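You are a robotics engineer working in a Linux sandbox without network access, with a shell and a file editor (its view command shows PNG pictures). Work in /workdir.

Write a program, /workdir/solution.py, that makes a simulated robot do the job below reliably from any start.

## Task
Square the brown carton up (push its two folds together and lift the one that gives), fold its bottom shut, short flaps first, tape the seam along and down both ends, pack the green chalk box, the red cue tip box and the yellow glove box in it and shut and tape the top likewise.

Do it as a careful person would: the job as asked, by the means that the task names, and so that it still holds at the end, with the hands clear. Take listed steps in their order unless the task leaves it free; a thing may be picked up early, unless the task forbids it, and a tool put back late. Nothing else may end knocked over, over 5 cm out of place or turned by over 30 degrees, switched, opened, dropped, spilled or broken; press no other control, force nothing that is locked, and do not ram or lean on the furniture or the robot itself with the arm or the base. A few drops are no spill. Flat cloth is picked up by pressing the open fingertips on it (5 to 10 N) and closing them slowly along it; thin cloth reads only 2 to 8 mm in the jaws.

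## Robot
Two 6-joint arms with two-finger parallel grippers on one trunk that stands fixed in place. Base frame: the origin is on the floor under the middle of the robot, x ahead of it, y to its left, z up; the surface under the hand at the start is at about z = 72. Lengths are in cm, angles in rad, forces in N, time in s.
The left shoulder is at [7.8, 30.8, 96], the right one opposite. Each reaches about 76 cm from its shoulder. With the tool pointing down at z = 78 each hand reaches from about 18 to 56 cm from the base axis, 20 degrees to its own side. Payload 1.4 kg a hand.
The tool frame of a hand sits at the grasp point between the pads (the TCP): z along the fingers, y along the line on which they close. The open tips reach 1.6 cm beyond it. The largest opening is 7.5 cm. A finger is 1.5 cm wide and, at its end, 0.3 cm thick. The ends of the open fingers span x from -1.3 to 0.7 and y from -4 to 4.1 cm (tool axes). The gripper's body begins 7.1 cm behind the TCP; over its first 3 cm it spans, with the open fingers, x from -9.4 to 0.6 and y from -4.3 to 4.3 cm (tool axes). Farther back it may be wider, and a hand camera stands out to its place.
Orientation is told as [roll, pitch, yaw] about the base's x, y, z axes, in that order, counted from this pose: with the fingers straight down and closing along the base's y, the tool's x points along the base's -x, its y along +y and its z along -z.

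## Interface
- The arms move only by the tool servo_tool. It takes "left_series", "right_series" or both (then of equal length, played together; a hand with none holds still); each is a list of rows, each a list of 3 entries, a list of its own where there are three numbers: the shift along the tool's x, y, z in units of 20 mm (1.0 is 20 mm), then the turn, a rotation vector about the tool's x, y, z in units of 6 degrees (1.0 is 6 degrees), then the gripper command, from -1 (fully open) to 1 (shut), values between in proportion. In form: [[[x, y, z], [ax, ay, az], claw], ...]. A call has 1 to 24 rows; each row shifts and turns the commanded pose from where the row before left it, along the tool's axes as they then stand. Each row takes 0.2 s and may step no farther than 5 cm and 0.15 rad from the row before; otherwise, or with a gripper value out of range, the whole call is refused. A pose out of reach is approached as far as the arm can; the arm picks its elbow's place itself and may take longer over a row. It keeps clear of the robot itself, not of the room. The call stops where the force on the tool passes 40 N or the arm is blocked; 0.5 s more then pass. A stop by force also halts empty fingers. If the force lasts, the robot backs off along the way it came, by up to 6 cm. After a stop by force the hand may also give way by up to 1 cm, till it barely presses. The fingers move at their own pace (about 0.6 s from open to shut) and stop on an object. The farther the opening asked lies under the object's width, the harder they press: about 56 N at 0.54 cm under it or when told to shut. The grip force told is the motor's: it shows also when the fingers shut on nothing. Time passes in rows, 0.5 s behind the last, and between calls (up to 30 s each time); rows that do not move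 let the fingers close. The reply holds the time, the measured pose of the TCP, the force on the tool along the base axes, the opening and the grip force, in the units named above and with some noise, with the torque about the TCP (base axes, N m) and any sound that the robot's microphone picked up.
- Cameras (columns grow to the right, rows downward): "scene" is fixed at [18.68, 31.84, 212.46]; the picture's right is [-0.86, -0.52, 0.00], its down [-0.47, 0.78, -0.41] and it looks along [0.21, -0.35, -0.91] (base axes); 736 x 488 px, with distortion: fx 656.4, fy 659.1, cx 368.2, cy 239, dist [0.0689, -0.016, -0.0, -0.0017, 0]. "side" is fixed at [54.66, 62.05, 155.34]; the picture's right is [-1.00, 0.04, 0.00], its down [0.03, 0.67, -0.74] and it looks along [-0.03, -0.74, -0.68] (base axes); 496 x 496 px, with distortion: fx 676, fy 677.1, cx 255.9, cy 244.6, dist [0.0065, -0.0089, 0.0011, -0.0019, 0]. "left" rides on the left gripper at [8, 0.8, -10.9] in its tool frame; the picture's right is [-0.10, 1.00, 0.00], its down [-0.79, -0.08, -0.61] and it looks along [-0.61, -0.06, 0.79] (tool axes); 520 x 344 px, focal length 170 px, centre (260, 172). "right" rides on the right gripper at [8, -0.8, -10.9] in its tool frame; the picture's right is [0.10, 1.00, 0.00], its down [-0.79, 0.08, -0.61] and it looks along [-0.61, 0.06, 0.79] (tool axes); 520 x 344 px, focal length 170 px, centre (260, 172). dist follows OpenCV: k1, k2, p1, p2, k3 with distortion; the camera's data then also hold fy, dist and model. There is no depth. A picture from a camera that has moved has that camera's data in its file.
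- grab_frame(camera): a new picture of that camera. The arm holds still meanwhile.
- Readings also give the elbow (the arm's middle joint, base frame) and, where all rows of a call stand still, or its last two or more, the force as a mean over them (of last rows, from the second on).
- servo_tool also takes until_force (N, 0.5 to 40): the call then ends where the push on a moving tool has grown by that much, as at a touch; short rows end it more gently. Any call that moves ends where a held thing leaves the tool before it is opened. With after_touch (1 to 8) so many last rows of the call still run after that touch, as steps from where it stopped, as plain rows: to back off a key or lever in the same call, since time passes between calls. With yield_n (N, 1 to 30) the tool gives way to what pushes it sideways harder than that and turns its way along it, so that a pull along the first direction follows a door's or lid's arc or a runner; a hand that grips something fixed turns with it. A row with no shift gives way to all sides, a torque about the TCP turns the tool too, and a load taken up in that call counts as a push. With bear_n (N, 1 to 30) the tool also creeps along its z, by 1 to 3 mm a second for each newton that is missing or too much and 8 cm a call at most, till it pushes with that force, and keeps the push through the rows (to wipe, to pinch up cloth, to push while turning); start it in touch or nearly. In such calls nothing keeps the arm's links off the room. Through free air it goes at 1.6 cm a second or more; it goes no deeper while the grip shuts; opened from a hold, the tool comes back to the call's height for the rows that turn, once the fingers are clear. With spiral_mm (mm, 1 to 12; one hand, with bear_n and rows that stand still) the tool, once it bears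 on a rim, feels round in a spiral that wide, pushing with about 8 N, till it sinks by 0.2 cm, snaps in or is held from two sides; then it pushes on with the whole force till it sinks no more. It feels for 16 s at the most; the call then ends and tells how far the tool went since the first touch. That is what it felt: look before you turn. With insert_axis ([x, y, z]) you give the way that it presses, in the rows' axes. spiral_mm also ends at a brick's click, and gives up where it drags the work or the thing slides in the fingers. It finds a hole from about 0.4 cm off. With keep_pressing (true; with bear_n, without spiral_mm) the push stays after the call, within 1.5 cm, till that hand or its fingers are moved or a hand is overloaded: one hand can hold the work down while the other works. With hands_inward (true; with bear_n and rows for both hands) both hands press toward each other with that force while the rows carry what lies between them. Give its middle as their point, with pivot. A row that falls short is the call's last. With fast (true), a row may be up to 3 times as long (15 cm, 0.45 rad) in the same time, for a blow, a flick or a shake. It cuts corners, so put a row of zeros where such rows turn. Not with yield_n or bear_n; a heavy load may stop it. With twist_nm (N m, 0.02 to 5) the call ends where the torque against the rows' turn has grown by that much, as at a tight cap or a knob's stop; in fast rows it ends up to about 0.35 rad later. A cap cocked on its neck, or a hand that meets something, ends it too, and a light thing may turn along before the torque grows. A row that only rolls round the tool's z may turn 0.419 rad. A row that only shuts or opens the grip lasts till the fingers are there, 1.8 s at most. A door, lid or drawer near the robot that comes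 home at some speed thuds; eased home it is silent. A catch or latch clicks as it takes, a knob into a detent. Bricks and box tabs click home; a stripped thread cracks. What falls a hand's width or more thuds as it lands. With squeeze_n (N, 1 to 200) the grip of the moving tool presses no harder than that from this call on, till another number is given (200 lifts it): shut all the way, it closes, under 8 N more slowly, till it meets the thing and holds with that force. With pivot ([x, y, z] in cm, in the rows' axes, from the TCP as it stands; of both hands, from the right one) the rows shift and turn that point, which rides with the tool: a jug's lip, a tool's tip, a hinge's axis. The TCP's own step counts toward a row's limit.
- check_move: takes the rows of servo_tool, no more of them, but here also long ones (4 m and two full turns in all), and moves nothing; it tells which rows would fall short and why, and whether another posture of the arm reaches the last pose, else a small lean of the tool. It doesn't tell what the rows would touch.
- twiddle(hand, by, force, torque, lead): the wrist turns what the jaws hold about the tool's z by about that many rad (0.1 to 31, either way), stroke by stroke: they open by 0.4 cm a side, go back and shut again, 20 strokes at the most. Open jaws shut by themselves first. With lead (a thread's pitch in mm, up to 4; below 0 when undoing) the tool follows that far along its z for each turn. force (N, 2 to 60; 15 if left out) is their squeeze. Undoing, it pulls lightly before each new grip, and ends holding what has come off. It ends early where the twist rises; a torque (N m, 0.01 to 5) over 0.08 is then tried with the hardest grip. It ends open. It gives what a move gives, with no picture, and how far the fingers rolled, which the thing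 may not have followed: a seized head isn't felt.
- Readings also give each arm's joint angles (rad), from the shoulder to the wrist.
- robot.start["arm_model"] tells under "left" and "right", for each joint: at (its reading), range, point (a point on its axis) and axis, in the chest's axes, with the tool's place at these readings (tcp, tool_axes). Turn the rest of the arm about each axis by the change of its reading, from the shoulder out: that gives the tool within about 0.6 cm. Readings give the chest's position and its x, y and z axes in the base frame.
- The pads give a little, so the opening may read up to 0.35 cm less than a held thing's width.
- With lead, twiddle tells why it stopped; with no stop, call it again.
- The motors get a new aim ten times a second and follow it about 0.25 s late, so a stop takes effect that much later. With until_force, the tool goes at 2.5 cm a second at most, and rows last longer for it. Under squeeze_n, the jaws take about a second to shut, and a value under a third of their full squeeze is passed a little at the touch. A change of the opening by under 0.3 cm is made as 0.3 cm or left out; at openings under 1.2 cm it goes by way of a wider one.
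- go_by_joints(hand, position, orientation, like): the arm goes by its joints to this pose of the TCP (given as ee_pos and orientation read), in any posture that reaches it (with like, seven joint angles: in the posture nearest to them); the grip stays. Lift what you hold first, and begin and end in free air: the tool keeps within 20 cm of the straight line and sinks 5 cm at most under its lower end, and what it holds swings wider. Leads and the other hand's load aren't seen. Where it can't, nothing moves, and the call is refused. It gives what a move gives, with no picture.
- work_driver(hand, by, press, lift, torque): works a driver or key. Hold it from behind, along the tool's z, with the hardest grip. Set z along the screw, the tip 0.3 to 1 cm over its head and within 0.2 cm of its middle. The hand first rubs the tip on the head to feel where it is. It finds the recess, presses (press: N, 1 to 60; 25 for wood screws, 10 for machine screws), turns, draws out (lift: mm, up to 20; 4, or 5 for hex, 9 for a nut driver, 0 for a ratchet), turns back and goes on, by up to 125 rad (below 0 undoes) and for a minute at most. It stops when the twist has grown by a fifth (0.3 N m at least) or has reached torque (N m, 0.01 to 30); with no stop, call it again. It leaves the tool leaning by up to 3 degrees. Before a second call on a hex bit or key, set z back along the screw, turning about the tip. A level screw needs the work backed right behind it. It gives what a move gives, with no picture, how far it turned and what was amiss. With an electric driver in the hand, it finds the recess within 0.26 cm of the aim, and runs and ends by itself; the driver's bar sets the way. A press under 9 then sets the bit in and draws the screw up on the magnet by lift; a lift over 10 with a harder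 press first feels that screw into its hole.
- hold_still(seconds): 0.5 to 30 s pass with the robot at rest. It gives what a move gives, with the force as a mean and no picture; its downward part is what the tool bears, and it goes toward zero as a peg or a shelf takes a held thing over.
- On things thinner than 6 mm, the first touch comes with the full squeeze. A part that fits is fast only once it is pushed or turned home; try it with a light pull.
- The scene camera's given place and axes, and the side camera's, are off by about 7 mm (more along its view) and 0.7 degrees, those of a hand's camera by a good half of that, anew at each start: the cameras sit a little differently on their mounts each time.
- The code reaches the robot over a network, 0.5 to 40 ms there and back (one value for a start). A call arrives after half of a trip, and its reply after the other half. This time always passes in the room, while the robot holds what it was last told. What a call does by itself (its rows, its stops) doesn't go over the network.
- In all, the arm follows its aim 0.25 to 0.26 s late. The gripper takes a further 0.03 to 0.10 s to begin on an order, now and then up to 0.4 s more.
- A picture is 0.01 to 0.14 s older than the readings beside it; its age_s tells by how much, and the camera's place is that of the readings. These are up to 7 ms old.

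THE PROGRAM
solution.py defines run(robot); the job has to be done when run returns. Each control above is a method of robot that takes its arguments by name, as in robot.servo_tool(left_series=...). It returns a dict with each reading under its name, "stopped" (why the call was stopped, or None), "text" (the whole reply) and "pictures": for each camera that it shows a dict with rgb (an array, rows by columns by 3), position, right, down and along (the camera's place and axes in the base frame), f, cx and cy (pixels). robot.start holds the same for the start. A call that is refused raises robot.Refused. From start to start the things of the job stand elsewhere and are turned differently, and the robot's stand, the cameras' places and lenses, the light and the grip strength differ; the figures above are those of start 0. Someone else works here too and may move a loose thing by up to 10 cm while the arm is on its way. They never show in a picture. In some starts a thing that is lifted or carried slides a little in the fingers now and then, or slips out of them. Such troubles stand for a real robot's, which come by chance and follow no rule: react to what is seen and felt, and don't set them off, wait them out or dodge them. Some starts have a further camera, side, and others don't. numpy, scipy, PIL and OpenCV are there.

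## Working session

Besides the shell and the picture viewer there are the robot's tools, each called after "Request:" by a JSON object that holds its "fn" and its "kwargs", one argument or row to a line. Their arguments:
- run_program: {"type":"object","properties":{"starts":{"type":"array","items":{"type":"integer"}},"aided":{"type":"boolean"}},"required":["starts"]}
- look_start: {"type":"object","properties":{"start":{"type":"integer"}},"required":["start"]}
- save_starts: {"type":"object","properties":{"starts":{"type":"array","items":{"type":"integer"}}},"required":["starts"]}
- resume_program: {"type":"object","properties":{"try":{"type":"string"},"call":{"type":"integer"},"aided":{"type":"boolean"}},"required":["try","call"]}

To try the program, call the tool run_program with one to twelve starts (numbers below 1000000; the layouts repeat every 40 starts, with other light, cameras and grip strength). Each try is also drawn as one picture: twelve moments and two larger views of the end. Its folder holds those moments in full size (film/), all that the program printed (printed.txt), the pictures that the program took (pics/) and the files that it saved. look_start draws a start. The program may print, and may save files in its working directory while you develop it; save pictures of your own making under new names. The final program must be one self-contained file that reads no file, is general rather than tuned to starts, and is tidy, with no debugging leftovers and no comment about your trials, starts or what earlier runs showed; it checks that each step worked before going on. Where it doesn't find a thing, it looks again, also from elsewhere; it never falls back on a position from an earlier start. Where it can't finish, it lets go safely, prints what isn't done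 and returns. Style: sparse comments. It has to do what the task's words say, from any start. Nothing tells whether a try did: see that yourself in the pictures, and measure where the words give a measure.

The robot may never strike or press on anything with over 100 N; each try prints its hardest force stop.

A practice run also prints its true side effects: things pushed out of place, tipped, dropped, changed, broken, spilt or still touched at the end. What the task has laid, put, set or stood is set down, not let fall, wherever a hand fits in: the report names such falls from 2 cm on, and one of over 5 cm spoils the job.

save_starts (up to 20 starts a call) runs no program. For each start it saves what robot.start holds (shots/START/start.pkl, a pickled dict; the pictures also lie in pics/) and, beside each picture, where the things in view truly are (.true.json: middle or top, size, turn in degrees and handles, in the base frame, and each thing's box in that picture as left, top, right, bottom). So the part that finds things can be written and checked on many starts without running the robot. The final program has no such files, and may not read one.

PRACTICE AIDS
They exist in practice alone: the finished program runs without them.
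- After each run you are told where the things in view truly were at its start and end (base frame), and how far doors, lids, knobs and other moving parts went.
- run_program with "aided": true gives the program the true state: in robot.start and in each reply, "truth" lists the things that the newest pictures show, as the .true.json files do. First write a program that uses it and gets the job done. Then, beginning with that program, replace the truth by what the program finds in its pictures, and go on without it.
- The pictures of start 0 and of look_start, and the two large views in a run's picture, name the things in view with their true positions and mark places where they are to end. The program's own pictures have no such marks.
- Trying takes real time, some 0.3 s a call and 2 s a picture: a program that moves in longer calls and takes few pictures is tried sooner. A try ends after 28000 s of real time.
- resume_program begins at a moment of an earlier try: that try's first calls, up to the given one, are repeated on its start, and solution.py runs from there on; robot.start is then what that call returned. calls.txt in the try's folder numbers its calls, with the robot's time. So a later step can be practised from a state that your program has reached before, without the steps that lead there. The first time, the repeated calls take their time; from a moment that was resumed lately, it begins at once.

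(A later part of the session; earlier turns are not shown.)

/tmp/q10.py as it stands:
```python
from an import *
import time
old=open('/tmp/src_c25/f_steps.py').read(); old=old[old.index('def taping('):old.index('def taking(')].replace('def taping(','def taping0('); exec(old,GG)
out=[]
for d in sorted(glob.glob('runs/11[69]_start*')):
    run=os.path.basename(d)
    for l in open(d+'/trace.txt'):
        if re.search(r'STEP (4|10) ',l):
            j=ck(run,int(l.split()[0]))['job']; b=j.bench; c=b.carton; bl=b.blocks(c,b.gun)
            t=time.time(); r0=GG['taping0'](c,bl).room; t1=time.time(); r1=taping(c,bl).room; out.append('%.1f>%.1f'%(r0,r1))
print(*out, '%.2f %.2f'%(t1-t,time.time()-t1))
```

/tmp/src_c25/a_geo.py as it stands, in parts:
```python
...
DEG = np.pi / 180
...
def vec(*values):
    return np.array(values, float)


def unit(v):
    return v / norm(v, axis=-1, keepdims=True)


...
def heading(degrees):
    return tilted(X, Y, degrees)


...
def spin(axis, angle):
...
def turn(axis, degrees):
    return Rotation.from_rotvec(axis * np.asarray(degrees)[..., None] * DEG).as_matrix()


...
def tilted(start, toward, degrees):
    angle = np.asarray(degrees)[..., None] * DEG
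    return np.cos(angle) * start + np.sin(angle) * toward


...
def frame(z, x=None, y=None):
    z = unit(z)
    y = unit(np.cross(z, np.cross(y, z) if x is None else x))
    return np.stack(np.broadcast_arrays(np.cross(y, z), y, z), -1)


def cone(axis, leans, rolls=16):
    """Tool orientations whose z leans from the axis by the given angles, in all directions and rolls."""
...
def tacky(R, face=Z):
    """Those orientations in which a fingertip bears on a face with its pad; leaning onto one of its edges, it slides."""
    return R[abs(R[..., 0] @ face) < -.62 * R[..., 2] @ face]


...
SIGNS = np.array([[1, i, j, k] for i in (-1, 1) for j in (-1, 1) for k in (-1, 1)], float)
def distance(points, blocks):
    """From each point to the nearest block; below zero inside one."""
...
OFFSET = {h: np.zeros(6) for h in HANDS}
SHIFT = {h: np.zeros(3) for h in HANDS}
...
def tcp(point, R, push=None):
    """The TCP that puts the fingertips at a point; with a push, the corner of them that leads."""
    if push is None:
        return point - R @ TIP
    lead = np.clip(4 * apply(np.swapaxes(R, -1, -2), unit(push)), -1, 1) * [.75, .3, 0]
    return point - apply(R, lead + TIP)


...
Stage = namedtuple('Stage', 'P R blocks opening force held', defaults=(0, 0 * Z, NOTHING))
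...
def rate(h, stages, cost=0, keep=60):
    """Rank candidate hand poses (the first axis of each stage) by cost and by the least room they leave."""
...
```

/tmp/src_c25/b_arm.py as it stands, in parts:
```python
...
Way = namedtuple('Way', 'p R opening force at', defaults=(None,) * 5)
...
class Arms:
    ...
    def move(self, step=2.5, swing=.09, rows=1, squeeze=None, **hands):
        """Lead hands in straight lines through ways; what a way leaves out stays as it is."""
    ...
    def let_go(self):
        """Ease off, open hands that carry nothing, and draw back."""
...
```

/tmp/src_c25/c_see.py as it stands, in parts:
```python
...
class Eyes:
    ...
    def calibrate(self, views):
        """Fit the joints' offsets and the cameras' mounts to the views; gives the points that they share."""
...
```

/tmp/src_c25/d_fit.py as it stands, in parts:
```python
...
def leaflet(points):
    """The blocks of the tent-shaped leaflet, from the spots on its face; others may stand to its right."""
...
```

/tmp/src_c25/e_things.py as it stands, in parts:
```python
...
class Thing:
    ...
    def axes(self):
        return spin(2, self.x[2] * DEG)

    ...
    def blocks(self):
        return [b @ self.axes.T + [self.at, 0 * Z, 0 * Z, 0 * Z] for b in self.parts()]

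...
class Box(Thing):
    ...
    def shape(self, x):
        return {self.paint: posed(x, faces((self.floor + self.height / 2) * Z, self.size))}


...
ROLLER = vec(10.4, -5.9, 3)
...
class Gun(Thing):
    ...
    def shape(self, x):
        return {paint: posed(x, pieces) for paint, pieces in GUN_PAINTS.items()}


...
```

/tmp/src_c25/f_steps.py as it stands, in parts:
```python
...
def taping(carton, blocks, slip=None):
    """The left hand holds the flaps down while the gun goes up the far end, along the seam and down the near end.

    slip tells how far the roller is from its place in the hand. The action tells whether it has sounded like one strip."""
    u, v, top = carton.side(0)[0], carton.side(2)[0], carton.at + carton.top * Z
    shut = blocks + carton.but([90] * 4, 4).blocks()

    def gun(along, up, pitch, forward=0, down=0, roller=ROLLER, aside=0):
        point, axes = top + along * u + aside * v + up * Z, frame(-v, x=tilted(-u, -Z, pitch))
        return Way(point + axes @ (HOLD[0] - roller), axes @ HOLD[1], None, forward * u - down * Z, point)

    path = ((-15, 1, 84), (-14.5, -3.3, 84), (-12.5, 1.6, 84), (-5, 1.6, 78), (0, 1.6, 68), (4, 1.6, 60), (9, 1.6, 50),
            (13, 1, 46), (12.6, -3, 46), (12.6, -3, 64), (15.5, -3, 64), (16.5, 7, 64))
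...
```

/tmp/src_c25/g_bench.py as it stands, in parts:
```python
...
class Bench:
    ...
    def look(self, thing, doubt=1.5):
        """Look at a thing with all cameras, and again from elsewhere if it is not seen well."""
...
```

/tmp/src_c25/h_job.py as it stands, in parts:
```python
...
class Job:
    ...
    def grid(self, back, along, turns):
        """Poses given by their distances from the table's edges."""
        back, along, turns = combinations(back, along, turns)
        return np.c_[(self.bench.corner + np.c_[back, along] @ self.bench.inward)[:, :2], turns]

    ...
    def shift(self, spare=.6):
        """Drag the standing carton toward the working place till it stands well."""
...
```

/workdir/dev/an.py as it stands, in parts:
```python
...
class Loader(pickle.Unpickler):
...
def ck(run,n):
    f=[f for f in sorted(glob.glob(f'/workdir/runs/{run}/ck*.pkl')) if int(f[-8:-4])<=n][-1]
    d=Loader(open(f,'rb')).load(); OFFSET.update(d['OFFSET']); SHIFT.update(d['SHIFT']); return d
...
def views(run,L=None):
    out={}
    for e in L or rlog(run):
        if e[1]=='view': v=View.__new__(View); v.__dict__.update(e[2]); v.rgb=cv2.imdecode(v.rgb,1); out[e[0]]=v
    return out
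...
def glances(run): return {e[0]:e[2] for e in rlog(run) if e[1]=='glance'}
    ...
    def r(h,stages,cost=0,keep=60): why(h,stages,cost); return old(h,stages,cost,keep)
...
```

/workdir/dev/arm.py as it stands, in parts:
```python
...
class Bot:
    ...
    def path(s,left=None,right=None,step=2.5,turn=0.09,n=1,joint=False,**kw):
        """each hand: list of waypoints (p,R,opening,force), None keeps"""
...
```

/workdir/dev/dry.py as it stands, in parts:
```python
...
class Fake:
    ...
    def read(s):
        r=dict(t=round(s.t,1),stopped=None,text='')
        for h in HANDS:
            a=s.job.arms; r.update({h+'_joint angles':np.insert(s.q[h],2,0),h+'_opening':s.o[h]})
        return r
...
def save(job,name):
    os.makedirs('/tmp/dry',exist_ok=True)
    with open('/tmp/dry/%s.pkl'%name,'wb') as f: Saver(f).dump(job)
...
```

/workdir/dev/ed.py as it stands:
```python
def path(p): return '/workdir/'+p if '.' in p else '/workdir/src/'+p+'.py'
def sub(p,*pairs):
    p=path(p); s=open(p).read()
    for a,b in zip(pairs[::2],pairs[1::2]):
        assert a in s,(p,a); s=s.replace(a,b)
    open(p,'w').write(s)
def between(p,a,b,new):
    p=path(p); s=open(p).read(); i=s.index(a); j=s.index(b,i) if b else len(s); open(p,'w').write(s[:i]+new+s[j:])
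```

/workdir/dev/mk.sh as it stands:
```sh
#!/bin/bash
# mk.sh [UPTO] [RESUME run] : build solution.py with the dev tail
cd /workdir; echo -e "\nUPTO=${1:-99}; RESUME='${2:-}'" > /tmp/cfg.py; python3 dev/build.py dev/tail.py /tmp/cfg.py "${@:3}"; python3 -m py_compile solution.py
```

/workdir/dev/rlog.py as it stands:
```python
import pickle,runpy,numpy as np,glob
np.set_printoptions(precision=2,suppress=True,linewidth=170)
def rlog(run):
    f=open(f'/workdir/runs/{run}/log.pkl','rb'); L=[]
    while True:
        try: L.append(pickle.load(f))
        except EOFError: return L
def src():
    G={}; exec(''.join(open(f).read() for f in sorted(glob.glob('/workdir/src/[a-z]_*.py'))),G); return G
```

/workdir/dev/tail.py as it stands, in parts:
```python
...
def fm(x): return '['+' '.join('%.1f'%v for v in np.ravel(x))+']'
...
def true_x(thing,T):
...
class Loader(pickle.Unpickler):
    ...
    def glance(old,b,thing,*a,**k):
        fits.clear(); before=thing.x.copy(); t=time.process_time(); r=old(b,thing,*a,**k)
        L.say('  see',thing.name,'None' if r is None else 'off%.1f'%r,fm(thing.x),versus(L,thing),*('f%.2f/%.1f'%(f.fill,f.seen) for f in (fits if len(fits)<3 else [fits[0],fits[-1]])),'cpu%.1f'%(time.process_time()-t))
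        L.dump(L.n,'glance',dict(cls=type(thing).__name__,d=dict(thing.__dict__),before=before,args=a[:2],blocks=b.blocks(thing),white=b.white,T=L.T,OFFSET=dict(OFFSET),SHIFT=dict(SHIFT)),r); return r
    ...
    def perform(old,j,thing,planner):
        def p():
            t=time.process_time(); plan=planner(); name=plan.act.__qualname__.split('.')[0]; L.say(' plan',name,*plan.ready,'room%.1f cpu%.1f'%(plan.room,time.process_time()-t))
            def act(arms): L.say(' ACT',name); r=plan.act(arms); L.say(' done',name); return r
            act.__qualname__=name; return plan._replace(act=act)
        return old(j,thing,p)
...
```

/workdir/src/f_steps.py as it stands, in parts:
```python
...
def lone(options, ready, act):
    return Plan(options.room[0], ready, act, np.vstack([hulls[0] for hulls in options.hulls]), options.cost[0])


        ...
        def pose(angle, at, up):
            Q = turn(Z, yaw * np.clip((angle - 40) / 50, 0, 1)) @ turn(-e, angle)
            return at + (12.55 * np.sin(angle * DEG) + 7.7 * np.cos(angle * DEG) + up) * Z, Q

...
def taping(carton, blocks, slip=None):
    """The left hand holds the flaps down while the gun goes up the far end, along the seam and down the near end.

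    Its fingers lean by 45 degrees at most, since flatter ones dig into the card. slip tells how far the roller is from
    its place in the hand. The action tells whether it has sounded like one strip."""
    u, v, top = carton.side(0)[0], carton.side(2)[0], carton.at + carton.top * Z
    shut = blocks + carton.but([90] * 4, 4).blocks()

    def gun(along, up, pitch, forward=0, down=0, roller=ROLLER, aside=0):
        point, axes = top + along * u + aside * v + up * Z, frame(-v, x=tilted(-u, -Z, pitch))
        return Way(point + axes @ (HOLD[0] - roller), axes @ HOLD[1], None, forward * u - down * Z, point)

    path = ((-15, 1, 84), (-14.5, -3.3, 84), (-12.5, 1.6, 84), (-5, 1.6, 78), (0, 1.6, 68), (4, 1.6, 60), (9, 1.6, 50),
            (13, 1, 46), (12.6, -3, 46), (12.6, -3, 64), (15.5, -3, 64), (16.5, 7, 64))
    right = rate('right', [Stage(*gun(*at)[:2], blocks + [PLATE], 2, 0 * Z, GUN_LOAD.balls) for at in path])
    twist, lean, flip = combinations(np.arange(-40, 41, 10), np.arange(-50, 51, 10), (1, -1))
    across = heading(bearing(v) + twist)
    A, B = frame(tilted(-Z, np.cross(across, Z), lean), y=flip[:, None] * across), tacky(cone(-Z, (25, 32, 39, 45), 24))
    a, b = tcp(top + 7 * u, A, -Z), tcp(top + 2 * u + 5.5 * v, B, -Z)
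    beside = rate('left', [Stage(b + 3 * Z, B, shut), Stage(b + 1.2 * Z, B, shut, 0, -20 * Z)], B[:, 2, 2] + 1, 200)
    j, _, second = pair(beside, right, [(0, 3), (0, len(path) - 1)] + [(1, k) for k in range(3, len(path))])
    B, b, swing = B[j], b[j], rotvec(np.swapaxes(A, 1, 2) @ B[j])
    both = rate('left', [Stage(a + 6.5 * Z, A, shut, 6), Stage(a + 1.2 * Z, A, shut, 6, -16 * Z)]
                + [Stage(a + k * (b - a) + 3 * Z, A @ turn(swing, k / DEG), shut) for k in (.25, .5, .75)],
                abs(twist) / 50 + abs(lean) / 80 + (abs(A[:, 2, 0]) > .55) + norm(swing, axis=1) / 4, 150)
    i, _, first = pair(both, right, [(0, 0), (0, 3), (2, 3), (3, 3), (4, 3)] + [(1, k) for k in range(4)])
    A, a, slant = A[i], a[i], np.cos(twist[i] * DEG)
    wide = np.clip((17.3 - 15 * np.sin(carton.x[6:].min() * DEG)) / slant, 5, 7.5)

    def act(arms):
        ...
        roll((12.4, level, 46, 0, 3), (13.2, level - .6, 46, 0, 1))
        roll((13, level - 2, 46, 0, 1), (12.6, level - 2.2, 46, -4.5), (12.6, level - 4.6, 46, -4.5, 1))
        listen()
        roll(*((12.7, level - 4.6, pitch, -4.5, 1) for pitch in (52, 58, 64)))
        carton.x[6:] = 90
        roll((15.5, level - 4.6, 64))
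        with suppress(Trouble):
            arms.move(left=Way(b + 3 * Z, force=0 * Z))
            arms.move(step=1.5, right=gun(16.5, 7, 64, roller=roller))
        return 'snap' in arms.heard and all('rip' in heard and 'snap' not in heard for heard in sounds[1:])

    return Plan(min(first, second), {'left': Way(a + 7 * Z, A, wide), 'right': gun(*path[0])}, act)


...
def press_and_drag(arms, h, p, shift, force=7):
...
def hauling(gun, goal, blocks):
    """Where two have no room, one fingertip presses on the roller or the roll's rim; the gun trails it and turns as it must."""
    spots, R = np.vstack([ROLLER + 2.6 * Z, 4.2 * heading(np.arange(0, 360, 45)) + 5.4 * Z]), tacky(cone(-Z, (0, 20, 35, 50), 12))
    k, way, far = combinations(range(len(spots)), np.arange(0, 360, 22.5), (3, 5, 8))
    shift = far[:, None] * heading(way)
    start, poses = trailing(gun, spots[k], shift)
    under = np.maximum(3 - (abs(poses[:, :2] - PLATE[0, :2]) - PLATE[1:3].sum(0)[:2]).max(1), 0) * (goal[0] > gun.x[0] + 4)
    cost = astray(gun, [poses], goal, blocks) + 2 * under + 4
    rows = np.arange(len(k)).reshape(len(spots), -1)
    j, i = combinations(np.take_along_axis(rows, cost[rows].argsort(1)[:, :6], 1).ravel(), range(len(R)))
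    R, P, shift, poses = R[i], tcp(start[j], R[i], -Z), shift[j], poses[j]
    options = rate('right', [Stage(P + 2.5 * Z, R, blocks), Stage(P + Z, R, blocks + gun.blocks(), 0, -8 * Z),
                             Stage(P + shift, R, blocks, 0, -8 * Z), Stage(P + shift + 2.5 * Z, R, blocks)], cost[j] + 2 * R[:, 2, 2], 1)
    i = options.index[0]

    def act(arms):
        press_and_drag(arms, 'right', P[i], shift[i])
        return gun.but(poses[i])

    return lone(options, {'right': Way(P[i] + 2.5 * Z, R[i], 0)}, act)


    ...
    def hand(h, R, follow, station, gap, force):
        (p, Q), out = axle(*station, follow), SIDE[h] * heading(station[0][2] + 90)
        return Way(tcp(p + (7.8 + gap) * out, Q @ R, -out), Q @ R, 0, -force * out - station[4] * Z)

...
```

View /workdir/v/a.jpg

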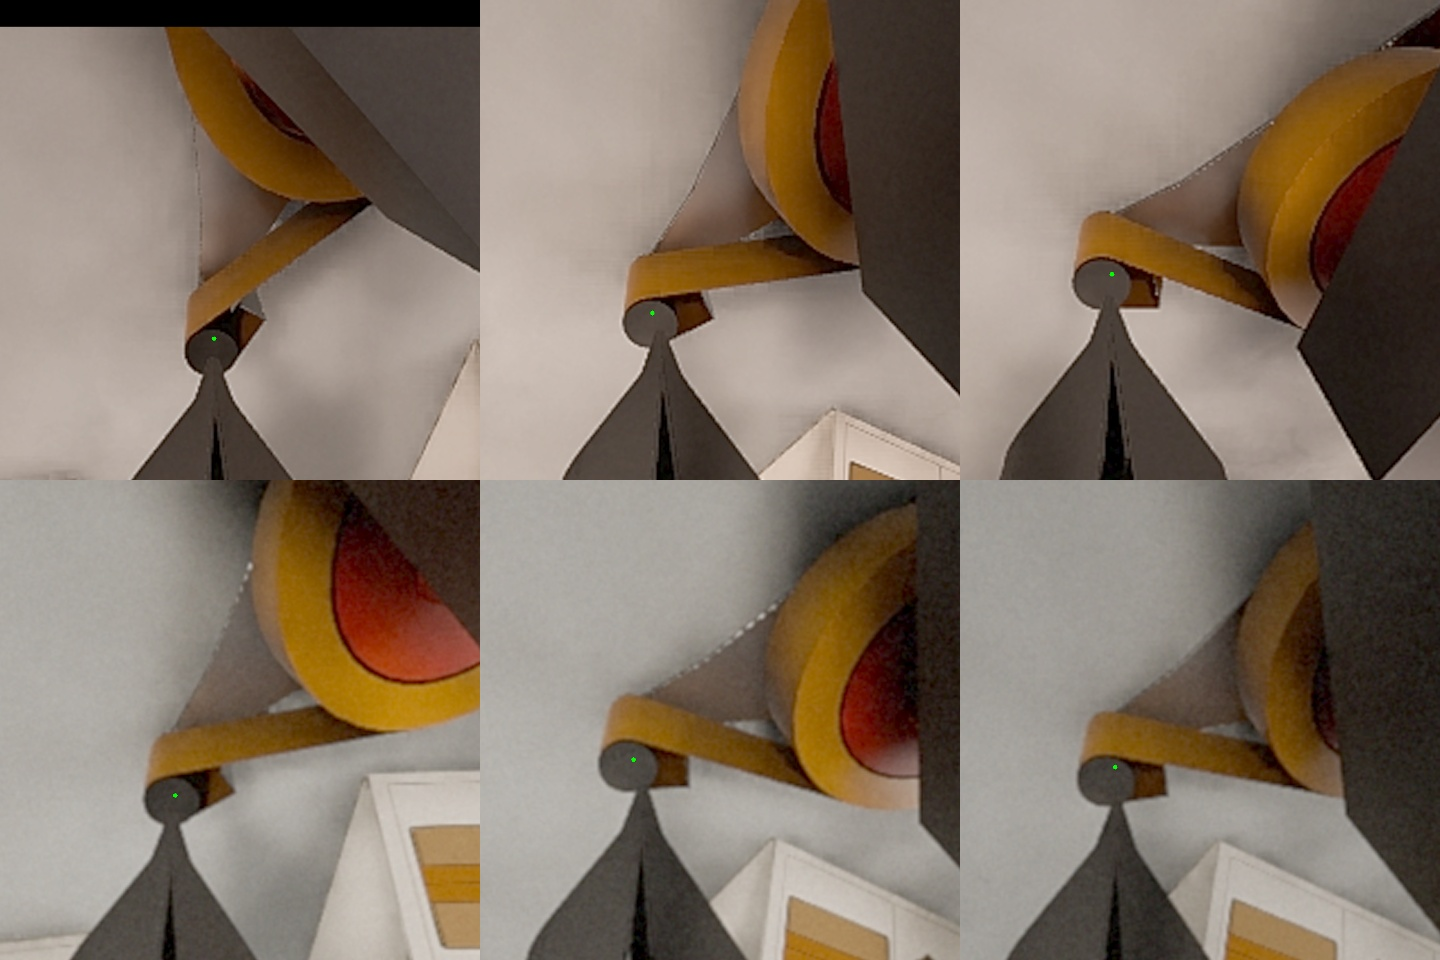

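```bash
cd /workdir && cat > /tmp/e3.py <<'EOF'
from ed import *
sub('f_steps', "tacky(cone(-Z, (25, 32, 39, 45), 24))\n    a, b", "tacky(cone(-Z, (25, 35, 45, 52), 24))\n    a, b",
"""    Its fingers lean by 45 degrees at most, since flatter ones dig into the card. slip tells how far the roller is from
    its place in the hand. The action tells whether it has sounded like one strip.\"\"\"""",
"""    slip tells how far the roller is from its place in the hand. The action tells whether it has sounded like one strip.
    A flat finger may dig into the card; it comes free when it is turned upright.\"\"\"""",
"""    beside = rate('left', [Stage(b + 3 * Z, B, shut), Stage(b + 1.2 * Z, B, shut, 0, -20 * Z)], B[:, 2, 2] + 1, 200)
""", """    beside = rate('left', [Stage(b + 3 * Z, B, shut), Stage(b + 1.2 * Z, B, shut, 0, -20 * Z)],
                  B[:, 2, 2] + 1 + (B[:, 2, 2] > -.7) * (.7 + 3 * abs(B[:, 2, 0])), 200)
""",
"""            arms.move(step=1.5, right=gun(16.5, 7, 64, roller=roller))
""", """            arms.move(step=1.5, right=gun(16.5, 7, 64, roller=roller))
            if arms.pose('left')[0][2] < b[2] + 2.3:
                upright = turn(unit(np.cross(Z, B[:, 2])), 25) @ B
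                arms.move(step=.8, left=[Way(b, force=-3 * Z), Way(tcp(side, upright, -Z), upright), Way(b + 3 * Z, force=0 * Z)])
""",
"""    a, b = tcp(top + 7 * u, A, -Z), tcp(top + 2 * u + 5.5 * v, B, -Z)
""", """    side = top + 2 * u + 5.5 * v
    a, b = tcp(top + 7 * u, A, -Z), tcp(side, B, -Z)
""")
EOF
dev/py /tmp/e3.py; dev/py /tmp/q10.py; dev/py -c "
from an import *
B=frame(vec(0,-.8,-.6),x=X); print((turn(unit(np.cross(Z, B[:, 2])), 25) @ B)[:,2])"
cat > /tmp/x.py <<'EOF'

def probe(job,*a):
    arms,bench=job.arms,job.bench; gun=bench.gun
    for way,force,lean,ff in ((0,7,0,.45),(0,12,0,.45),(180,12,0,.45),(0,12,25,.45),(180,12,-25,.45),(0,12,-25,.45),(180,12,25,.45),(-45,12,0,.45),(135,12,0,.45),(0,16,0,.45),(180,16,0,.45),(-80,12,0,.45)):
        bench.look(gun); d=heading(gun.x[2]+way); shift=3.5*d
        R=frame(tilted(-Z,d,lean),y=vec([1],[-1])*d) if lean else cone(-Z,(0,))
        def plan():
            P=tcp(gun.at+gun.axes@(ROLLER+2.6*Z),R,-Z); o=rate('right',[Stage(P+2.5*Z,R,bench.blocks(gun)),Stage(P+shift,R,bench.blocks(gun),0,-force*Z)],0,1); i=o.index[0]
            def act(arms):
                p=P[i]; arms.move(step=1,right=Way(p+.8*Z)); arms.move(step=.4,right=Way(p,force=-3*Z)); z=(arms.pose('right')[0]-p)
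                arms.move(step=.5,right=[Way(force=-force*Z),Way(force=force*(ff*d-Z))]); F=arms.read['right_force']
                arms.move(step=.5,right=Way(p+shift)); e=arms.pose('right')[0]-p
                arms.move(right=[Way(force=-5*Z),Way(p+shift+.7*Z,force=0*Z),Way(p+shift+3*Z)])
                return z,F,e
            return lone(o,{'right':Way(P[i]+2.5*Z,R[i],0)},act)
        if plan().room<-.2: print(way,force,lean,'no room'); continue
        x0=true_x(gun,L.T)[0]; A=gun.axes
        try: z,F,e=job.perform(gun,plan)
        except Trouble as t: print(way,force,lean,t); arms.let_go(); continue
        bench.glance(gun); x1=true_x(gun,L.T)[0]; r=lambda x:vec(*x[:2],0)+spin(2,x[2]*DEG)@ROLLER
        print(way,force,lean,'z%.1f'%z[2],'F',fm(vec(*F)@A),'tip',fm(e@A),'roller',fm(((r(x1)-r(x0))@A)[:2]),x1[2]-x0[2])
        gun.x=x1
Job.tape=probe
EOF
dev/mk.sh 5 119 /tmp/x.py; ls runs/119_start195/ck* | tail -4
```

```text
2.0>1.9 1.3>0.8 2.2>2.5 1.2>0.9 2.9>2.0 2.4>2.4 2.4>1.5 1.9>0.8 1.9>1.2 2.1>2.3 3.0>2.0 0.7>0.9 1.1>1.1 1.8>1.0 2.1>2.1 2.0>2.0 2.5>2.1 2.3>2.3 2.0>2.0 1.8>1.8 1.9>1.9 1.6>1.6 1.0>0.6 2.2>1.5 1.3>0.8 2.2>2.0 1.6>0.8 1.5>0.3 2.1>2.1 1.8>0.8 0.6>0.6 0.7>0.2 2.6>2.6 2.0>2.0 2.3>2.2 1.7>1.7 1.9>2.1 1.8>1.8 1.7>1.7 2.1>2.0 1.8>1.5 0.11 0.12
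[ 0.   -0.47 -0.88]
runs/119_start195/ck0184.pkl
runs/119_start195/ck0205.pkl
runs/119_start195/ck0228.pkl
runs/119_start195/ck0234.pkl
```

Request:
{"fn": "resume_program", "kwargs": {
  "try": "119_start195",
  "call": 234,
  "aided": true
}}

```text
start 195: the program ran to its end; ended at 682 s after 175 calls; force stops 1, the hardest at 40 N; side effects: none; picture: runs/123_start195/film.png
truly, at the start (base frame, cm): brown carton middle [38.5, -11.7, 72.2], turned -135.0 degrees; green chalk box middle [46.5, 18.0, 73.4], turned -167.0 degrees; brown carton inside top [35.4, -8.5, 79.8], turned -135.0 degrees; red cue tip box middle [65.9, -2.3, 73.5], turned -114.0 degrees; yellow glove box middle [52.9, 3.7, 73.7], turned -156.0 degrees; brown carton left bottom flap middle [35.0, -3.2, 72.8], turned to 0.0 degrees (shut 90.0, open 0.0); brown carton back wall middle [27.9, -22.3, 73.1], turned to 178.0 degrees (shut 90.0, open 0.0); brown carton back bottom flap middle [21.7, -16.0, 73.1], turned to 0.0 degrees (shut 90.0, open 0.0); brown carton front bottom flap middle [32.3, -5.4, 72.2], turned to 0.0 degrees (shut 90.0, open 0.0); brown carton left wall middle [41.0, -9.2, 72.8], turned to 2.0 degrees (shut 90.0, open 0.0); brown carton back top flap middle [34.2, -28.5, 73.1], turned to 0.0 degrees (shut 90.0, open 0.0); brown carton front top flap middle [44.8, -17.9, 72.2], turned to 0.0 degrees (shut 90.0, open 0.0); brown carton left top flap middle [47.0, -15.2, 72.8], turned to 0.0 degrees (shut 90.0, open 0.0); red tape gun middle [9.1, -35.2, 74.9], turned -45.0 degrees; carton leaflet middle [57.2, -40.9, 85.3], turned -135.0 degrees
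truly, at the end (base frame, cm): brown carton middle [38.6, -15.4, 84.6], turned -35.0 degrees; green chalk box middle [46.5, 18.0, 73.4], turned -167.0 degrees; brown carton inside top [43.0, -9.1, 89.1], turned -35.0 degrees; red cue tip box middle [65.9, -2.3, 73.5], turned -114.0 degrees; yellow glove box middle [52.9, 3.7, 73.7], turned -156.0 degrees; brown carton front bottom flap middle [40.3, -12.9, 92.1], turned to 52.2 degrees (shut 90.0, open 0.0); brown carton front top flap middle [38.6, -15.3, 75.8], turned to 0.8 degrees (shut 90.0, open 0.0); red tape gun middle [8.4, -42.9, 74.9], turned -40.0 degrees; brown carton left bottom flap middle [37.2, -5.2, 88.9], turned to 95.7 degrees (shut 90.0, open 0.0); brown carton left wall middle [34.1, -2.9, 84.6], turned to 87.4 degrees (shut 90.0, open 0.0); brown carton right bottom flap middle [49.4, -13.4, 88.9], turned to 96.3 degrees (shut 90.0, open 0.0); brown carton left top flap middle [34.1, -2.9, 76.2], turned to 0.0 degrees (shut 90.0, open 0.0); brown carton back bottom flap middle [46.2, -5.7, 92.0], turned to 52.3 degrees (shut 90.0, open 0.0); cracked collar middle [-3.2, -61.9, 72.9], turned -135.0 degrees; brown carton back wall middle [48.0, -3.2, 84.6], turned to 92.6 degrees (shut 90.0, open 0.0); carton leaflet middle [57.2, -40.9, 85.3], turned -135.0 degrees
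truly, parts that move: brown carton left bottom flap turns from 90 (shut) to 0 (open) degrees: 0 at the start, -0.8 to 155.9 on the way, 95.7 at the end; brown carton back wall turns from 90 (shut) to 0 (open) degrees: 178 at the start, 45 to 178 on the way, 92.6 at the end; brown carton back bottom flap turns from 90 (shut) to 0 (open) degrees: 0 at the start, -0.8 to 90.5 on the way, 52.3 at the end; brown carton front bottom flap turns from 90 (shut) to 0 (open) degrees: 0 at the start, -2.7 to 90.4 on the way, 52.2 at the end; brown carton left wall turns from 90 (shut) to 0 (open) degrees: 2 at the start, 2 to 135 on the way, 87.4 at the end; brown carton back top flap turns from 90 (shut) to 0 (open) degrees: 0 at the start, 0 to 7.5 on the way, 1.8 at the end; brown carton front top flap turns from 90 (shut) to 0 (open) degrees: 0 at the start, 0 to 11.2 on the way, 0.8 at the end; brown carton left top flap turns from 90 (shut) to 0 (open) degrees: 0 at the start, 0 to 0 on the way, 0 at the end
0 7 0 z0.3 F [-1.8 0.2 15.6] tip [5.4 -0.6 -0.6] roller [0.0 0.0] 0.0
0 12 0 z0.3 F [-6.2 1.9 19.0] tip [7.0 -1.2 -0.8] roller [0.0 0.0] 0.0
180 12 0 z0.3 F [0.8 -0.3 4.0] tip [-4.7 -0.1 -0.2] roller [0.0 0.0] 0.0
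0 12 25 no room
180 12 -25 no room
0 12 -25 z0.0 F [-5.5 2.2 13.7] tip [5.6 -0.3 -0.9] roller [5.9 -0.9] 9.0
180 12 25 z-0.1 F [6.8 -1.1 10.8] tip [-5.0 0.8 -0.7] roller [-4.2 -0.3] 0.0
-45 12 0 z0.2 F [-4.1 6.0 17.3] tip [3.5 -3.2 0.2] roller [3.8 -3.3] -1.0
135 12 0 stopped in row 2 (right hand): the force on the tool passed its limit at 40 N (the readings are from after the stop); the commanded pose is now the measured one
0 16 0 z0.4 F [-4.8 1.3 22.5] tip [7.9 -1.2 -2.0] roller [0.0 0.0] 0.0
180 16 0 z0.4 F [-0.1 0.3 1.8] tip [-8.6 2.0 -1.3] roller [-1.9 0.3] -3.0
-80 12 0 no room
END t682
```

```bash
cd /workdir && cat > /tmp/e4.py <<'EOF'
from ed import *
sub('f_steps', "tacky(cone(-Z, (0, 20, 35, 50), 12))", "tacky(cone(-Z, (25, 35, 50), 12))",
"cost[j] + 2 * R[:, 2, 2], 1)\n    i = options.index[0]\n\n    def act(arms):\n        press_and_drag(arms, 'right', P[i], shift[i])",
"cost[j] + 2 * R[:, 2, 2] + 4 * abs(R[:, 2, 0]), 1)\n    i = options.index[0]\n\n    def act(arms):\n        press_and_drag(arms, 'right', P[i], shift[i], 10)")
EOF
dev/py /tmp/e4.py; sed -n '/^def hauling/,/^def shoving/p' src/f_steps.py | tail -14
cat /tmp/q8.py; cat dev/all.sh
```

```text
    j, i = combinations(np.take_along_axis(rows, cost[rows].argsort(1)[:, :6], 1).ravel(), range(len(R)))
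    R, P, shift, poses = R[i], tcp(start[j], R[i], -Z), shift[j], poses[j]
    options = rate('right', [Stage(P + 2.5 * Z, R, blocks), Stage(P + Z, R, blocks + gun.blocks(), 0, -8 * Z),
                             Stage(P + shift, R, blocks, 0, -8 * Z), Stage(P + shift + 2.5 * Z, R, blocks)], cost[j] + 2 * R[:, 2, 2] + 4 * abs(R[:, 2, 0]), 1)
    i = options.index[0]

    def act(arms):
        press_and_drag(arms, 'right', P[i], shift[i], 10)
        return gun.but(poses[i])

    return lone(options, {'right': Way(P[i] + 2.5 * Z, R[i], 0)}, act)


def shoving(gun, goal, blocks):
from dry import *
import sys
for n in map(int,sys.argv[1:]):
    job=load('%d_11'%n); gun=job.bench.gun; out=[]
    f=Job.step
    def step(j,thing,planner,doubt=1.5):
        f(j,thing,planner,doubt); out.append('%s>%s'%(Fake.now.log[-1],thing.x.round(1)))
    Job.step=step
    print(n,'home',job.home.x.round(1),'from',gun.x.round(1))
    try: job.put_gun_back()
    except Exception as e: print('EXC',repr(e))
    Job.step=f
    print('  ',' '.join(out),'off %.1f %.0f'%(norm(gun.middle(gun.x)-gun.middle(job.home.x)),gun.x[2]-job.home.x[2]),[x for x in Fake.now.log if x[0]=='!'],Fake.now.warn,flush=True)
#!/bin/bash
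# all.sh UPTO starts... : dry runs on both cpus
cd /workdir; export UPTO=$1; shift; printf '%s\n' "$@" | xargs -P2 -n1 dev/py dev/dry.py 2>&1 | sort -n
```

```bash
cd /workdir && python3 - <<'EOF'
import re
p='src/f_steps.py'; s=open(p).read()
s=s.replace("""                             Stage(P + shift, R, blocks, 0, -8 * Z), Stage(P + shift + 2.5 * Z, R, blocks)], cost[j] + 2 * R[:, 2, 2] + 4 * abs(R[:, 2, 0]), 1)""","""                             Stage(P + shift, R, blocks, 0, -8 * Z), Stage(P + shift + 2.5 * Z, R, blocks)],
                   cost[j] + 2 * R[:, 2, 2] + 4 * abs(R[:, 2, 0]), 1)""")
open(p,'w').write(s)
EOF
cat > /tmp/q15.py <<'EOF'
from an import *
for d in sorted(glob.glob('runs/11[69]_start*')):
    run=os.path.basename(d); g=glances(run); last={}; tr=open(d+'/trace.txt').read().splitlines()
    for n in sorted(g):
        for k,o in g[n]['T'].items():
            if 'leaflet' in k or 'collar' in k or not any(w in k for w in ('carton','box','gun')):
                x=vec(*o['centre'][:2],o['yaw'])
                if k in last and (norm((x-last[k][0])[:2])>.25 or abs(x[2]-last[k][0][2])>1.1):
                    a=last[k][1]; print(run,k,a,o['call'],x-last[k][0],[l.split()[3] for l in tr if ' ACT ' in l and a<=int(l.split()[0])<=o['call']])
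                last[k]=x,o['call']
EOF
dev/py /tmp/q15.py; grep -h "TROUBLE\|40 N" runs/11[69]_start*/trace.txt | cut -c12-110 | sed 's/row [0-9]*/row/' | sort | uniq -c | sort -rn | head -20
```

```text
116_start142 carton leaflet 701 748 [ 0.4 -0.3  1. ] ['taking', 'taping']
116_start146 carton leaflet 76 83 [ 1.2 -0.9  4. ] ['dragging']
116_start150 carton leaflet 344 350 [1.4 0.4 1. ] ['nudging']
116_start150 carton leaflet 359 364 [ 0.6  0.4 -1. ] ['nudging']
116_start155 carton leaflet 273 315 [ 0.3 -0.1  1. ] ['taping']
119_start190 carton leaflet 74 84 [ 0.9 -1.2 -3. ] ['dragging']
119_start190 carton leaflet 127 145 [ 0.4 -1.1 -3. ] ['standing_up']
119_start214 carton leaflet 883 891 [ 0.1 -0.3  0. ] ['shoving']
      7  TROUBLE the tape gun is not to be seen @ look:2083 < act:2515
      2  TROUBLE stopped in row (right hand): the held thing left the tool; the commanded pose is now the
      2  TROUBLE stopped in row (right hand): the force on the tool passed its limit at 40 N (the reading
      1  TROUBLE the gun has slid in the fingers @ slip:2069 < act:1582 < act:2769 < perform:2224 < perform
      1  TROUBLE the folds do not give @ act:1255 < act:2735 < perform:2189 < perform:2737 < step:2198 < ac
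      1  TROUBLE the fingers do not get over an end wall @ push:1481 < act:1492 < act:2769 < perform:2224 <
      1  TROUBLE the arms have no room for it @ perform:2178 < perform:2737 < step:2198 < act:2440
      1  TROUBLE stopped in row (left hand): the held thing left the tool; the commanded pose is now the 
      1  TROUBLE stopped in row (left hand): the force on the tool passed its limit at 82 N (the readings
      1  TROUBLE stopped in row (left hand): the force on the tool passed its limit at 40 N (the reading
      1  TROUBLE it does not get there @ until:2266 < until:2778 < move_gun:2522 < act:2551
      1  TROUBLE a flap does not go down @ bend:1414 < act:1532 < act:2769 < perform:2224 < perform:2771 < 
      1  TROUBLE a flap does not go down @ bend:1408 < push:1472 < act:1481 < act:2735 < perform:2189 < per
      1  TROUBLE a flap does not go down @ bend:1408 < act:1526 < act:2735 < perform:2189 < perform:2737 < 
      1      ! [('stopped', 'stopped in row (right hand): the force on the tool passed its limit at 40 N 
      1      ! [('stopped', 'stopped in row (left hand): the force on the tool passed its limit at 40 N 
```

```bash
cd /workdir && sed -n '/^def leaflet/,$p' src/d_fit.py; cat > /tmp/q16.py <<'EOF'
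from an import *
for d in sorted(glob.glob('runs/11[69]_start*')):
    run=os.path.basename(d); g=glances(run); j=ck(run,60)['job']; b=j.bench
    o=[v['T']['carton leaflet'] for n,v in sorted(g.items()) if 'carton leaflet' in v['T']][0]
    c=vec(*o['centre']); A=spin(2,o['yaw']*DEG); hs=vec(*o['size'])/2
    feet=c*[1,1,0]+73*Z+(np.array([[x,y,0] for x in (-1,1) for y in (-1,1)])*hs)@A.T
    print(run[-3:],hs*2 if run.endswith('142') else '',np.round(distance(feet,b.fixed[2:-1]),1),end='; ')
EOF
dev/py /tmp/q16.py; sed -n 1,30p runs/119_start190/trace.txt | cut -c1-140
```

```text
def leaflet(points):
    """The blocks of the tent-shaped leaflet, from the spots on its face; others may stand to its right."""
    points = points[(points[:, 2] > TABLE + 5) & (points[:, 2] < TABLE + 27) & (norm(points[:, :2], axis=1) < 110)]
    best = 0, None, None
    for angle in np.arange(-90, 0, .5):
        foot = points @ heading(angle) - .364 * (points[:, 2] - TABLE)
        counts, edges = np.histogram(foot, 400, (0, 100))
        counts = np.convolve(counts, np.ones(5), 'same')
        best = max(best, (counts.max(), angle, abs(foot - edges[counts.argmax()]) < .9), key=lambda b: b[0])
    if best[0] < 100:
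        return []
    away, along, face = heading(best[1]), heading(best[1] + 90), points[best[2]]
    middle = (np.median(face @ away - .364 * (face[:, 2] - TABLE)) * away + TABLE * Z
              + (np.percentile(face @ along, 98.5) - 20) * along)
    slope = 13.25 * Z + 4.82 * away
    back = 4 * unit(np.cross(slope, along)) * np.sign(np.cross(slope, along) @ away)
    return [block(middle + slope + back, 22.5 * along, slope, back)] + [
        block(middle + far * away - right * along + 13.25 * Z, 22.5 * along, 5 * away, 13.25 * Z) for far, right in ((15, 0), (20, 56))]

142 [42.  19.3 26.5] [ 1.9 -1.   1.9 -1. ]; 143  [ 2.3  1.5  1.8 -1. ]; 144  [99. 99. 99. 99.]; 145  [ 5.6 -0.6  2.1 -1. ]; 146  [ 2.3 -1.   3.  -1. ]; 147  [ 1.6 -0.9  3.  -1. ]; 150  [ 1.8 -1.   3.8 -1. ]; 155  [ 1.9 -0.9  1.9 -1. ]; 172  [ 2.7 -0.9  2.7 -1. ]; 173  [ 1.8 -1.   2.5 -1. ]; 174  [99. 99. 99. 99.]; 188  [ 2.2 -1.   2.5 -1. ]; 189  [ 5.5 -0.8  2.7 -1. ]; 190  [ 2.4 -0.9  3.1 -1. ]; 191  [ 2.1 -1.   2.1 -1. ]; 192  [ 2.  -1.   2.7 -1. ]; 193  [ 1.3 -0.8  2.3 -1. ]; 194  [ 2.5 -1.   2.9 -1. ]; 195  [ 2.4 -0.3  2.4 -1. ]; 196  [ 2.5 -0.2  2.5 -1. ]; 197  [ 2.   0.9  2.4 -1. ]; 214  [99. 99. 99. 99.];    0     0 STEP 0 finding the things
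  54    89   find carton [39.3 -11.4 -158.0 1.4] err [-0.6 -0.7 -0.0 -0.6] tilt0 f0.96/4.9
  54    89   find green box [43.9 14.9 64.6] err [-0.5 -0.5 0.6] z1.4 tilt0 f0.86/5.3
  54    89   find red box [54.7 4.9 57.9] err [-0.4 -0.4 1.9] z1.5 tilt0 f0.82/5.5
  54    89   find yellow box [61.1 -3.9 33.2] err [-0.6 -0.4 0.2] z1.7 tilt0 f0.75/6.1
  54    89   find tape gun [11.0 -40.5 -42.1] err [-0.8 -0.5 0.9] z2.9 tilt0 f0.64/2.2
  54    89   corner [43.6 27.6 72.0] [-44.9] offsets [-0.3 0.6 0.3 2.5 -0.8 -0.5] [-0.3 0.4 0.2 -3.7 -1.6 -2.1] fixed 6
  54    89 STEP 1 squaring the carton up
  54    89  plan sliding left room3.0 cpu0.0
  58   124   see yellow box off0.7 [61.1 -4.0 38.3] err [-0.6 -0.5 5.3] z1.7 tilt0 f0.62/1.4 cpu0.3
  58   124  plan sliding left room3.0 cpu0.0
  59   125  ACT sliding
  63   132  done sliding
  68   138   see yellow box off0.9 [65.4 -5.1 35.6] err [-0.2 -0.4 2.6] z1.7 tilt0 f0.71/3.0 f0.66/3.1 cpu0.6
  68   138  plan dragging left right room3.0 cpu0.3
  74   148   see carton off0.5 [39.5 -11.4 -158.9 1.1] err [-0.4 -0.7 -0.9 -0.9] tilt0 f0.94/1.7 cpu0.6
  74   148  ACT dragging
  78   158  done dragging
  84   170   see carton off1.7 [44.3 -13.7 -142.5 -0.0] err [-0.6 -0.9 0.5 -2.0] tilt0 f0.95/2.9 cpu0.4
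  84   170  plan squaring left right room1.1 cpu0.1
  85   176      ! [('right hand out of reach, approached as far as the arm can', "row 23 (row 23: the arm would meet the robot's body; short
  90   181   see carton off0.5 [44.3 -13.5 -142.9 2.5] err [-0.6 -0.7 0.1 0.5] tilt0 f0.95/2.0 cpu0.5
  90   181  ACT squaring
 103   213  done squaring
 109   223   see carton off0.3 [42.6 -14.8 -142.5 36.3] err [-0.3 -0.5 0.5 -0.5] tilt0 f0.90/3.0 cpu0.4
 109   223  plan overfolding left right room2.6 cpu0.3
 114   234   see carton off0.6 [42.8 -15.1 -143.6 35.8] err [-0.1 -0.8 -0.6 -1.0] tilt0 f0.86/1.9 cpu0.5
 114   234  plan overfolding left right room2.6 cpu0.3
 116   237  ACT overfolding
 122   258  done overfolding
```

```bash
cd /workdir && cat src/c_see.py | sed -n '/^class Eyes/,$p'
```

```text
class Eyes:
    """Takes pictures, and finds from them how the joints and cameras differ from what the robot reads."""

    def __init__(self, arms):
        self.arms, self.mount, self.fix = arms, {}, {camera: np.zeros(6) for camera in (*HANDS, 'scene')}
        self.home = {h: arms.angles(h) for h in HANDS}
        for h in HANDS:
            view, c = View(h, arms.robot.start['pictures'][h]), chain(h, self.home[h])
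            self.mount[h] = (view.C - c.P) @ c.R, c.R.T @ view.A

    def locate(self, view, fix, offset=0, shift=0):
        C, A = view.told
        if view.camera in HANDS:
            h, (at, axes) = view.camera, self.mount[view.camera]
            c = chain(h, joints(h, C - A @ axes.T @ at + SHIFT[h], A @ axes.T)[0] + OFFSET[h] + offset)
            C, A = c.P + shift + c.R @ at, c.R @ axes
        return C + (A @ fix[..., :3, None])[..., 0], A @ Rotation.from_rotvec(fix[..., 3:]).as_matrix()

    def shoot(self, camera):
        view = View(camera, self.arms.robot.grab_frame(camera=camera)['pictures'][camera])
        view.C, view.A = self.locate(view, self.fix[camera])
        view.arms = {h: (self.arms.angles(h) - OFFSET[h], self.arms.width(h), self.arms.load[h].balls) for h in HANDS}
        return view

    def calibrate(self, views):
        """Fit the joints' offsets and the cameras' mounts to the views; gives the points that they share."""
        I, J, first, second = matches(views)
        arm = np.r_[.3, .3, .4, [.4 * DEG] * 3, vec(.3, .25, .3, 2.5, 2.5, 2.5) * DEG, .45, .45, .15]
        spread = np.r_[arm, arm, .7, .7, 1, [.7 * DEG] * 3, np.tile(vec(.15, .1, .1, .2, .25, .25) * DEG, len(views))]

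        def errors(x, camera):
            """The fingertips are read nearly right at the start, whatever the offsets."""
            x = (x * spread)[..., 15 * (*HANDS, 'scene').index(camera):]
            if camera == 'scene':
                return x[..., :6], 0, 0
            offset, home = x[..., 6:12] + SAG, self.home[camera]
            return x[..., :6], offset, x[..., 12:15] + chain(camera, home).P - chain(camera, home + offset).P

        def cameras(x):
            known, play = {camera: errors(x, camera) for camera in self.fix}, (x * spread)[..., 36:]
            found = [self.locate(view, fix, offset + play[..., 6 * i:6 * i + 6], shift)
                     for i, view in enumerate(views) for fix, offset, shift in [known[view.camera]]]
            return [np.stack(column) for column in zip(*found)]

        x, sharp = np.zeros(len(spread)), np.array([view.f[0] for view in views])
        weight = np.sqrt(2 / (sharp[I] ** -2 + sharp[J] ** -2))
        for tolerance in np.r_[np.geomspace(12, .4, 14), [.4] * 4]:
            (C, A), (moved, turned) = cameras(x), cameras(x + 1e-4 * np.eye(len(x)))
            turns = rotvec((turned @ np.swapaxes(A, 1, 2)[:, None]).reshape(-1, 3, 3)).reshape(moved.shape)
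            G = np.swapaxes(np.concatenate([moved - C[:, None], turns], -1), 1, 2).reshape(-1, len(x)) / 1e-4
            base, a, b = C[I] - C[J], (A[I] @ first[..., None])[..., 0], (A[J] @ second[..., None])[..., 0]
            error = miss(base, a, b)
            slopes = [np.transpose([miss(*vary(1e-5 * e)) - error for e in np.eye(3)]) / 1e-5 for vary in (
                lambda e: (base + e, a, b), lambda e: (base, a + np.cross(e, a), b), lambda e: (base, a, b + np.cross(e, b)))]
            trust = weight / (1 + (error * weight / tolerance) ** 2) / (2.5 * tolerance)
            columns = np.c_[6 * I[:, None] + np.arange(6), 6 * J[:, None] + np.arange(6)]
            D = coo_matrix(((np.hstack([slopes[0], slopes[1], -slopes[0], slopes[2]]) * trust[:, None]).ravel(),
                            (np.arange(len(I)).repeat(12), columns.ravel())), (len(I), len(G))).tocsr()
            x -= np.linalg.solve(G.T @ (D.T @ D @ G) + np.eye(len(x)), G.T @ (D.T @ (error * trust)) + x)
        good = abs(error * weight) < .8
        if good.sum() < 500:
            raise Trouble('the pictures have too little in common')
        for camera in self.fix:
            self.fix[camera], offset, shift = errors(x, camera)
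            if camera in HANDS:
                self.arms.correct(camera, offset, shift)
        for view, *found in zip(views, C, A):
            view.C, view.A = found
        across = np.cross(a, b)
        near, far = ((np.cross(ray, base) * across).sum(1) / (across ** 2).sum(1) for ray in (b, a))
        return (C[I] + near[:, None] * a)[good & (norm(across, axis=1) > .2) & (near > 5) & (far > 5)]
```

```bash
cd /workdir && cat > /tmp/q17.py <<'EOF'
from an import *
import matplotlib; matplotlib.use('Agg'); import matplotlib.pyplot as plt
class A:
    def correct(s,h,o,sh): OFFSET[h],SHIFT[h]=OFFSET[h]+o,SHIFT[h]+sh
fig,ax=plt.subplots(2,3,figsize=(14,8))
for k,run in enumerate(('119_start190','119_start189','116_start146')):
    g=glances(run); j=ck(run,0)['job']; e=j.bench.eyes; V=list(views(run).values())[:23]; pts=e.calibrate(V)
    o=[v['T']['carton leaflet'] for n,v in sorted(g.items()) if 'carton leaflet' in v['T']][0]
    c=vec(*o['centre'][:2],72); R=spin(2,o['yaw']*DEG); p=(pts-c)@R; p=p[(abs(p[:,0])<30)&(abs(p[:,1])<16)]
    ax[0,k].plot(p[:,1],p[:,2],'.',ms=1); ax[1,k].plot(p[:,0],p[:,1],'.',ms=1)
    for b in leaflet(pts)[:2]:
        q=(b[0]+SIGNS[:,-3:]@b[1:4]-c)@R if SIGNS.shape[1]==3 else (SIGNS@b-c)@R
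        ax[0,k].plot(q[:,1],q[:,2],'rx'); ax[1,k].plot(q[:,0],q[:,1],'rx')
    ax[0,k].plot([-9.65,0,9.65],[0,26.5,0],'g'); ax[1,k].plot([-21,21,21,-21,-21],[-9.65,-9.65,9.65,9.65,-9.65],'g'); ax[0,k].grid(); ax[1,k].grid()
    np.save('/tmp/pts%d.npy'%k,pts)
plt.savefig('v/a.png',dpi=75)
EOF
dev/py /tmp/q17.py; grep -n "^def block" -A22 src/a_geo.py
```

```text
116:def block(middle, a, b, c):
117-    """A box given by its middle and three half edges."""
118-    return np.array([middle, a, b, c], float)
119-
120-
121-def grown(b, margin):
122-    return np.vstack([b[0], b[1:] + margin * unit(b[1:])])
123-
124-
125-SIGNS = np.array([[1, i, j, k] for i in (-1, 1) for j in (-1, 1) for k in (-1, 1)], float)
126-
127-
128-def distance(points, blocks):
129-    """From each point to the nearest block; below zero inside one."""
130-    flat = points.reshape(-1, 3).T.astype(np.float32)
131-    best = np.full(flat.shape[1], 99, np.float32)
132-    for b in np.asarray(blocks, np.float32):
133-        half = norm(b[1:], axis=1, keepdims=True)
134-        d = abs(b[1:] / half @ (flat - b[0][:, None])) - half
135-        best = np.minimum(best, np.sqrt((np.maximum(d, 0) ** 2).sum(0)) + np.minimum(d.max(0), 0))
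136-    return best.reshape(points.shape[:-1])
137-
138-Traceback (most recent call last):
  File "/tmp/q17.py", line 2, in <module>
    import matplotlib; matplotlib.use('Agg'); import matplotlib.pyplot as plt
    ^^^^^^^^^^^^^^^^^
ModuleNotFoundError: No module named 'matplotlib'
```

View /workdir/v/a.png

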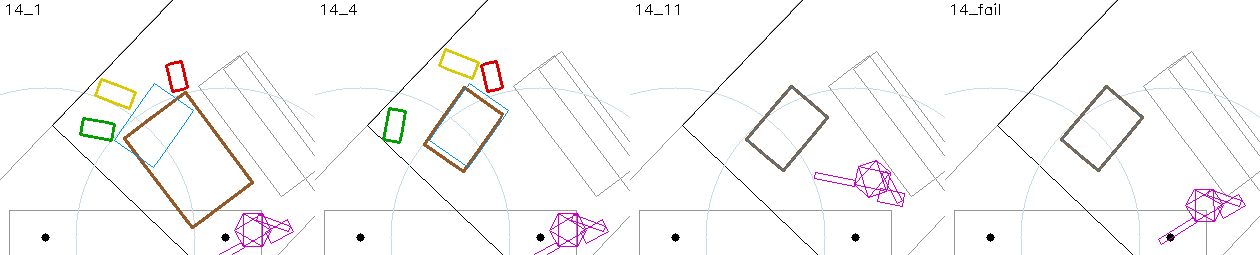

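```bash
cd /workdir && cat > /tmp/q17.py <<'EOF'
from an import *
for k,run in enumerate(('119_start190','119_start189','116_start146','116_start143')):
    g=glances(run); j=ck(run,0)['job']; e=j.bench.eyes; V=list(views(run).values())[:23]; pts=e.calibrate(V)
    o=[v['T']['carton leaflet'] for n,v in sorted(g.items()) if 'carton leaflet' in v['T']][0]
    c=vec(*o['centre'][:2],72); R=spin(2,o['yaw']*DEG); p=(pts-c)@R; p=p[(abs(p[:,0])<25)&(abs(p[:,1])<13)&(p[:,2]>2)]
    print(run,o['size'],o['yaw'],len(p),'x',np.percentile(p[:,0],[1,99]),'y(z)',[ '%.1f'%np.median(p[abs(p[:,2]-z)<2,1]) for z in (4,8,12,16,20,24)], 'y(x)',['%.1f'%np.median((p[:,1]-.364*p[:,2])[abs(p[:,0]-x)<4]) for x in (-15,0,15)])
    b=leaflet(pts)[0]; q=(SIGNS@b-c)@R; print(q[q[:,2]<3][:,:].round(1).tolist())
EOF
dev/py /tmp/q17.py 2>&1 | grep -v Warn
```

```text
119_start190 [42.0, 19.3, 26.5] -136.0 3157 x [-19.34  18.02] y(z) ['-7.2', '-4.9', '-2.7', '0.0', '3.1', '4.8'] y(x) ['-6.8', '-5.8', '-6.4']
[[23.4, -6.7, 0.0], [23.3, 0.8, -2.7], [-21.6, -7.5, 0.0], [-21.7, 0.1, -2.7]]
119_start189 [42.0, 19.3, 26.5] -138.0 2388 x [-19.79  19.4 ] y(z) ['-6.9', '-5.1', '-2.5', '0.1', '2.7', '4.6'] y(x) ['-4.8', '-6.1', '-6.6']
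[[22.1, -7.2, 0.0], [22.6, 0.3, -2.7], [-22.8, -4.1, 0.0], [-22.3, 3.4, -2.7]]
116_start146 [42.0, 19.3, 26.5] -132.0 3182 x [-19.43  18.95] y(z) ['-7.2', '-5.1', '-2.6', '-1.0', '2.3', '4.2'] y(x) ['-7.9', '-6.9', '-7.2']
[[23.2, -6.8, 0.0], [23.1, 0.7, -2.7], [-21.8, -7.6, 0.0], [-21.9, -0.1, -2.7]]
116_start143 [42.0, 19.3, 26.5] -135.0 2764 x [-18.81  20.06] y(z) ['-7.9', '-5.8', '-3.0', '-0.7', '1.7', '3.5'] y(x) ['-5.5', '-7.5', '-7.8']
[[25.5, -8.1, 0.0], [25.5, -0.6, -2.7], [-19.5, -8.1, 0.0], [-19.5, -0.6, -2.7]]
```

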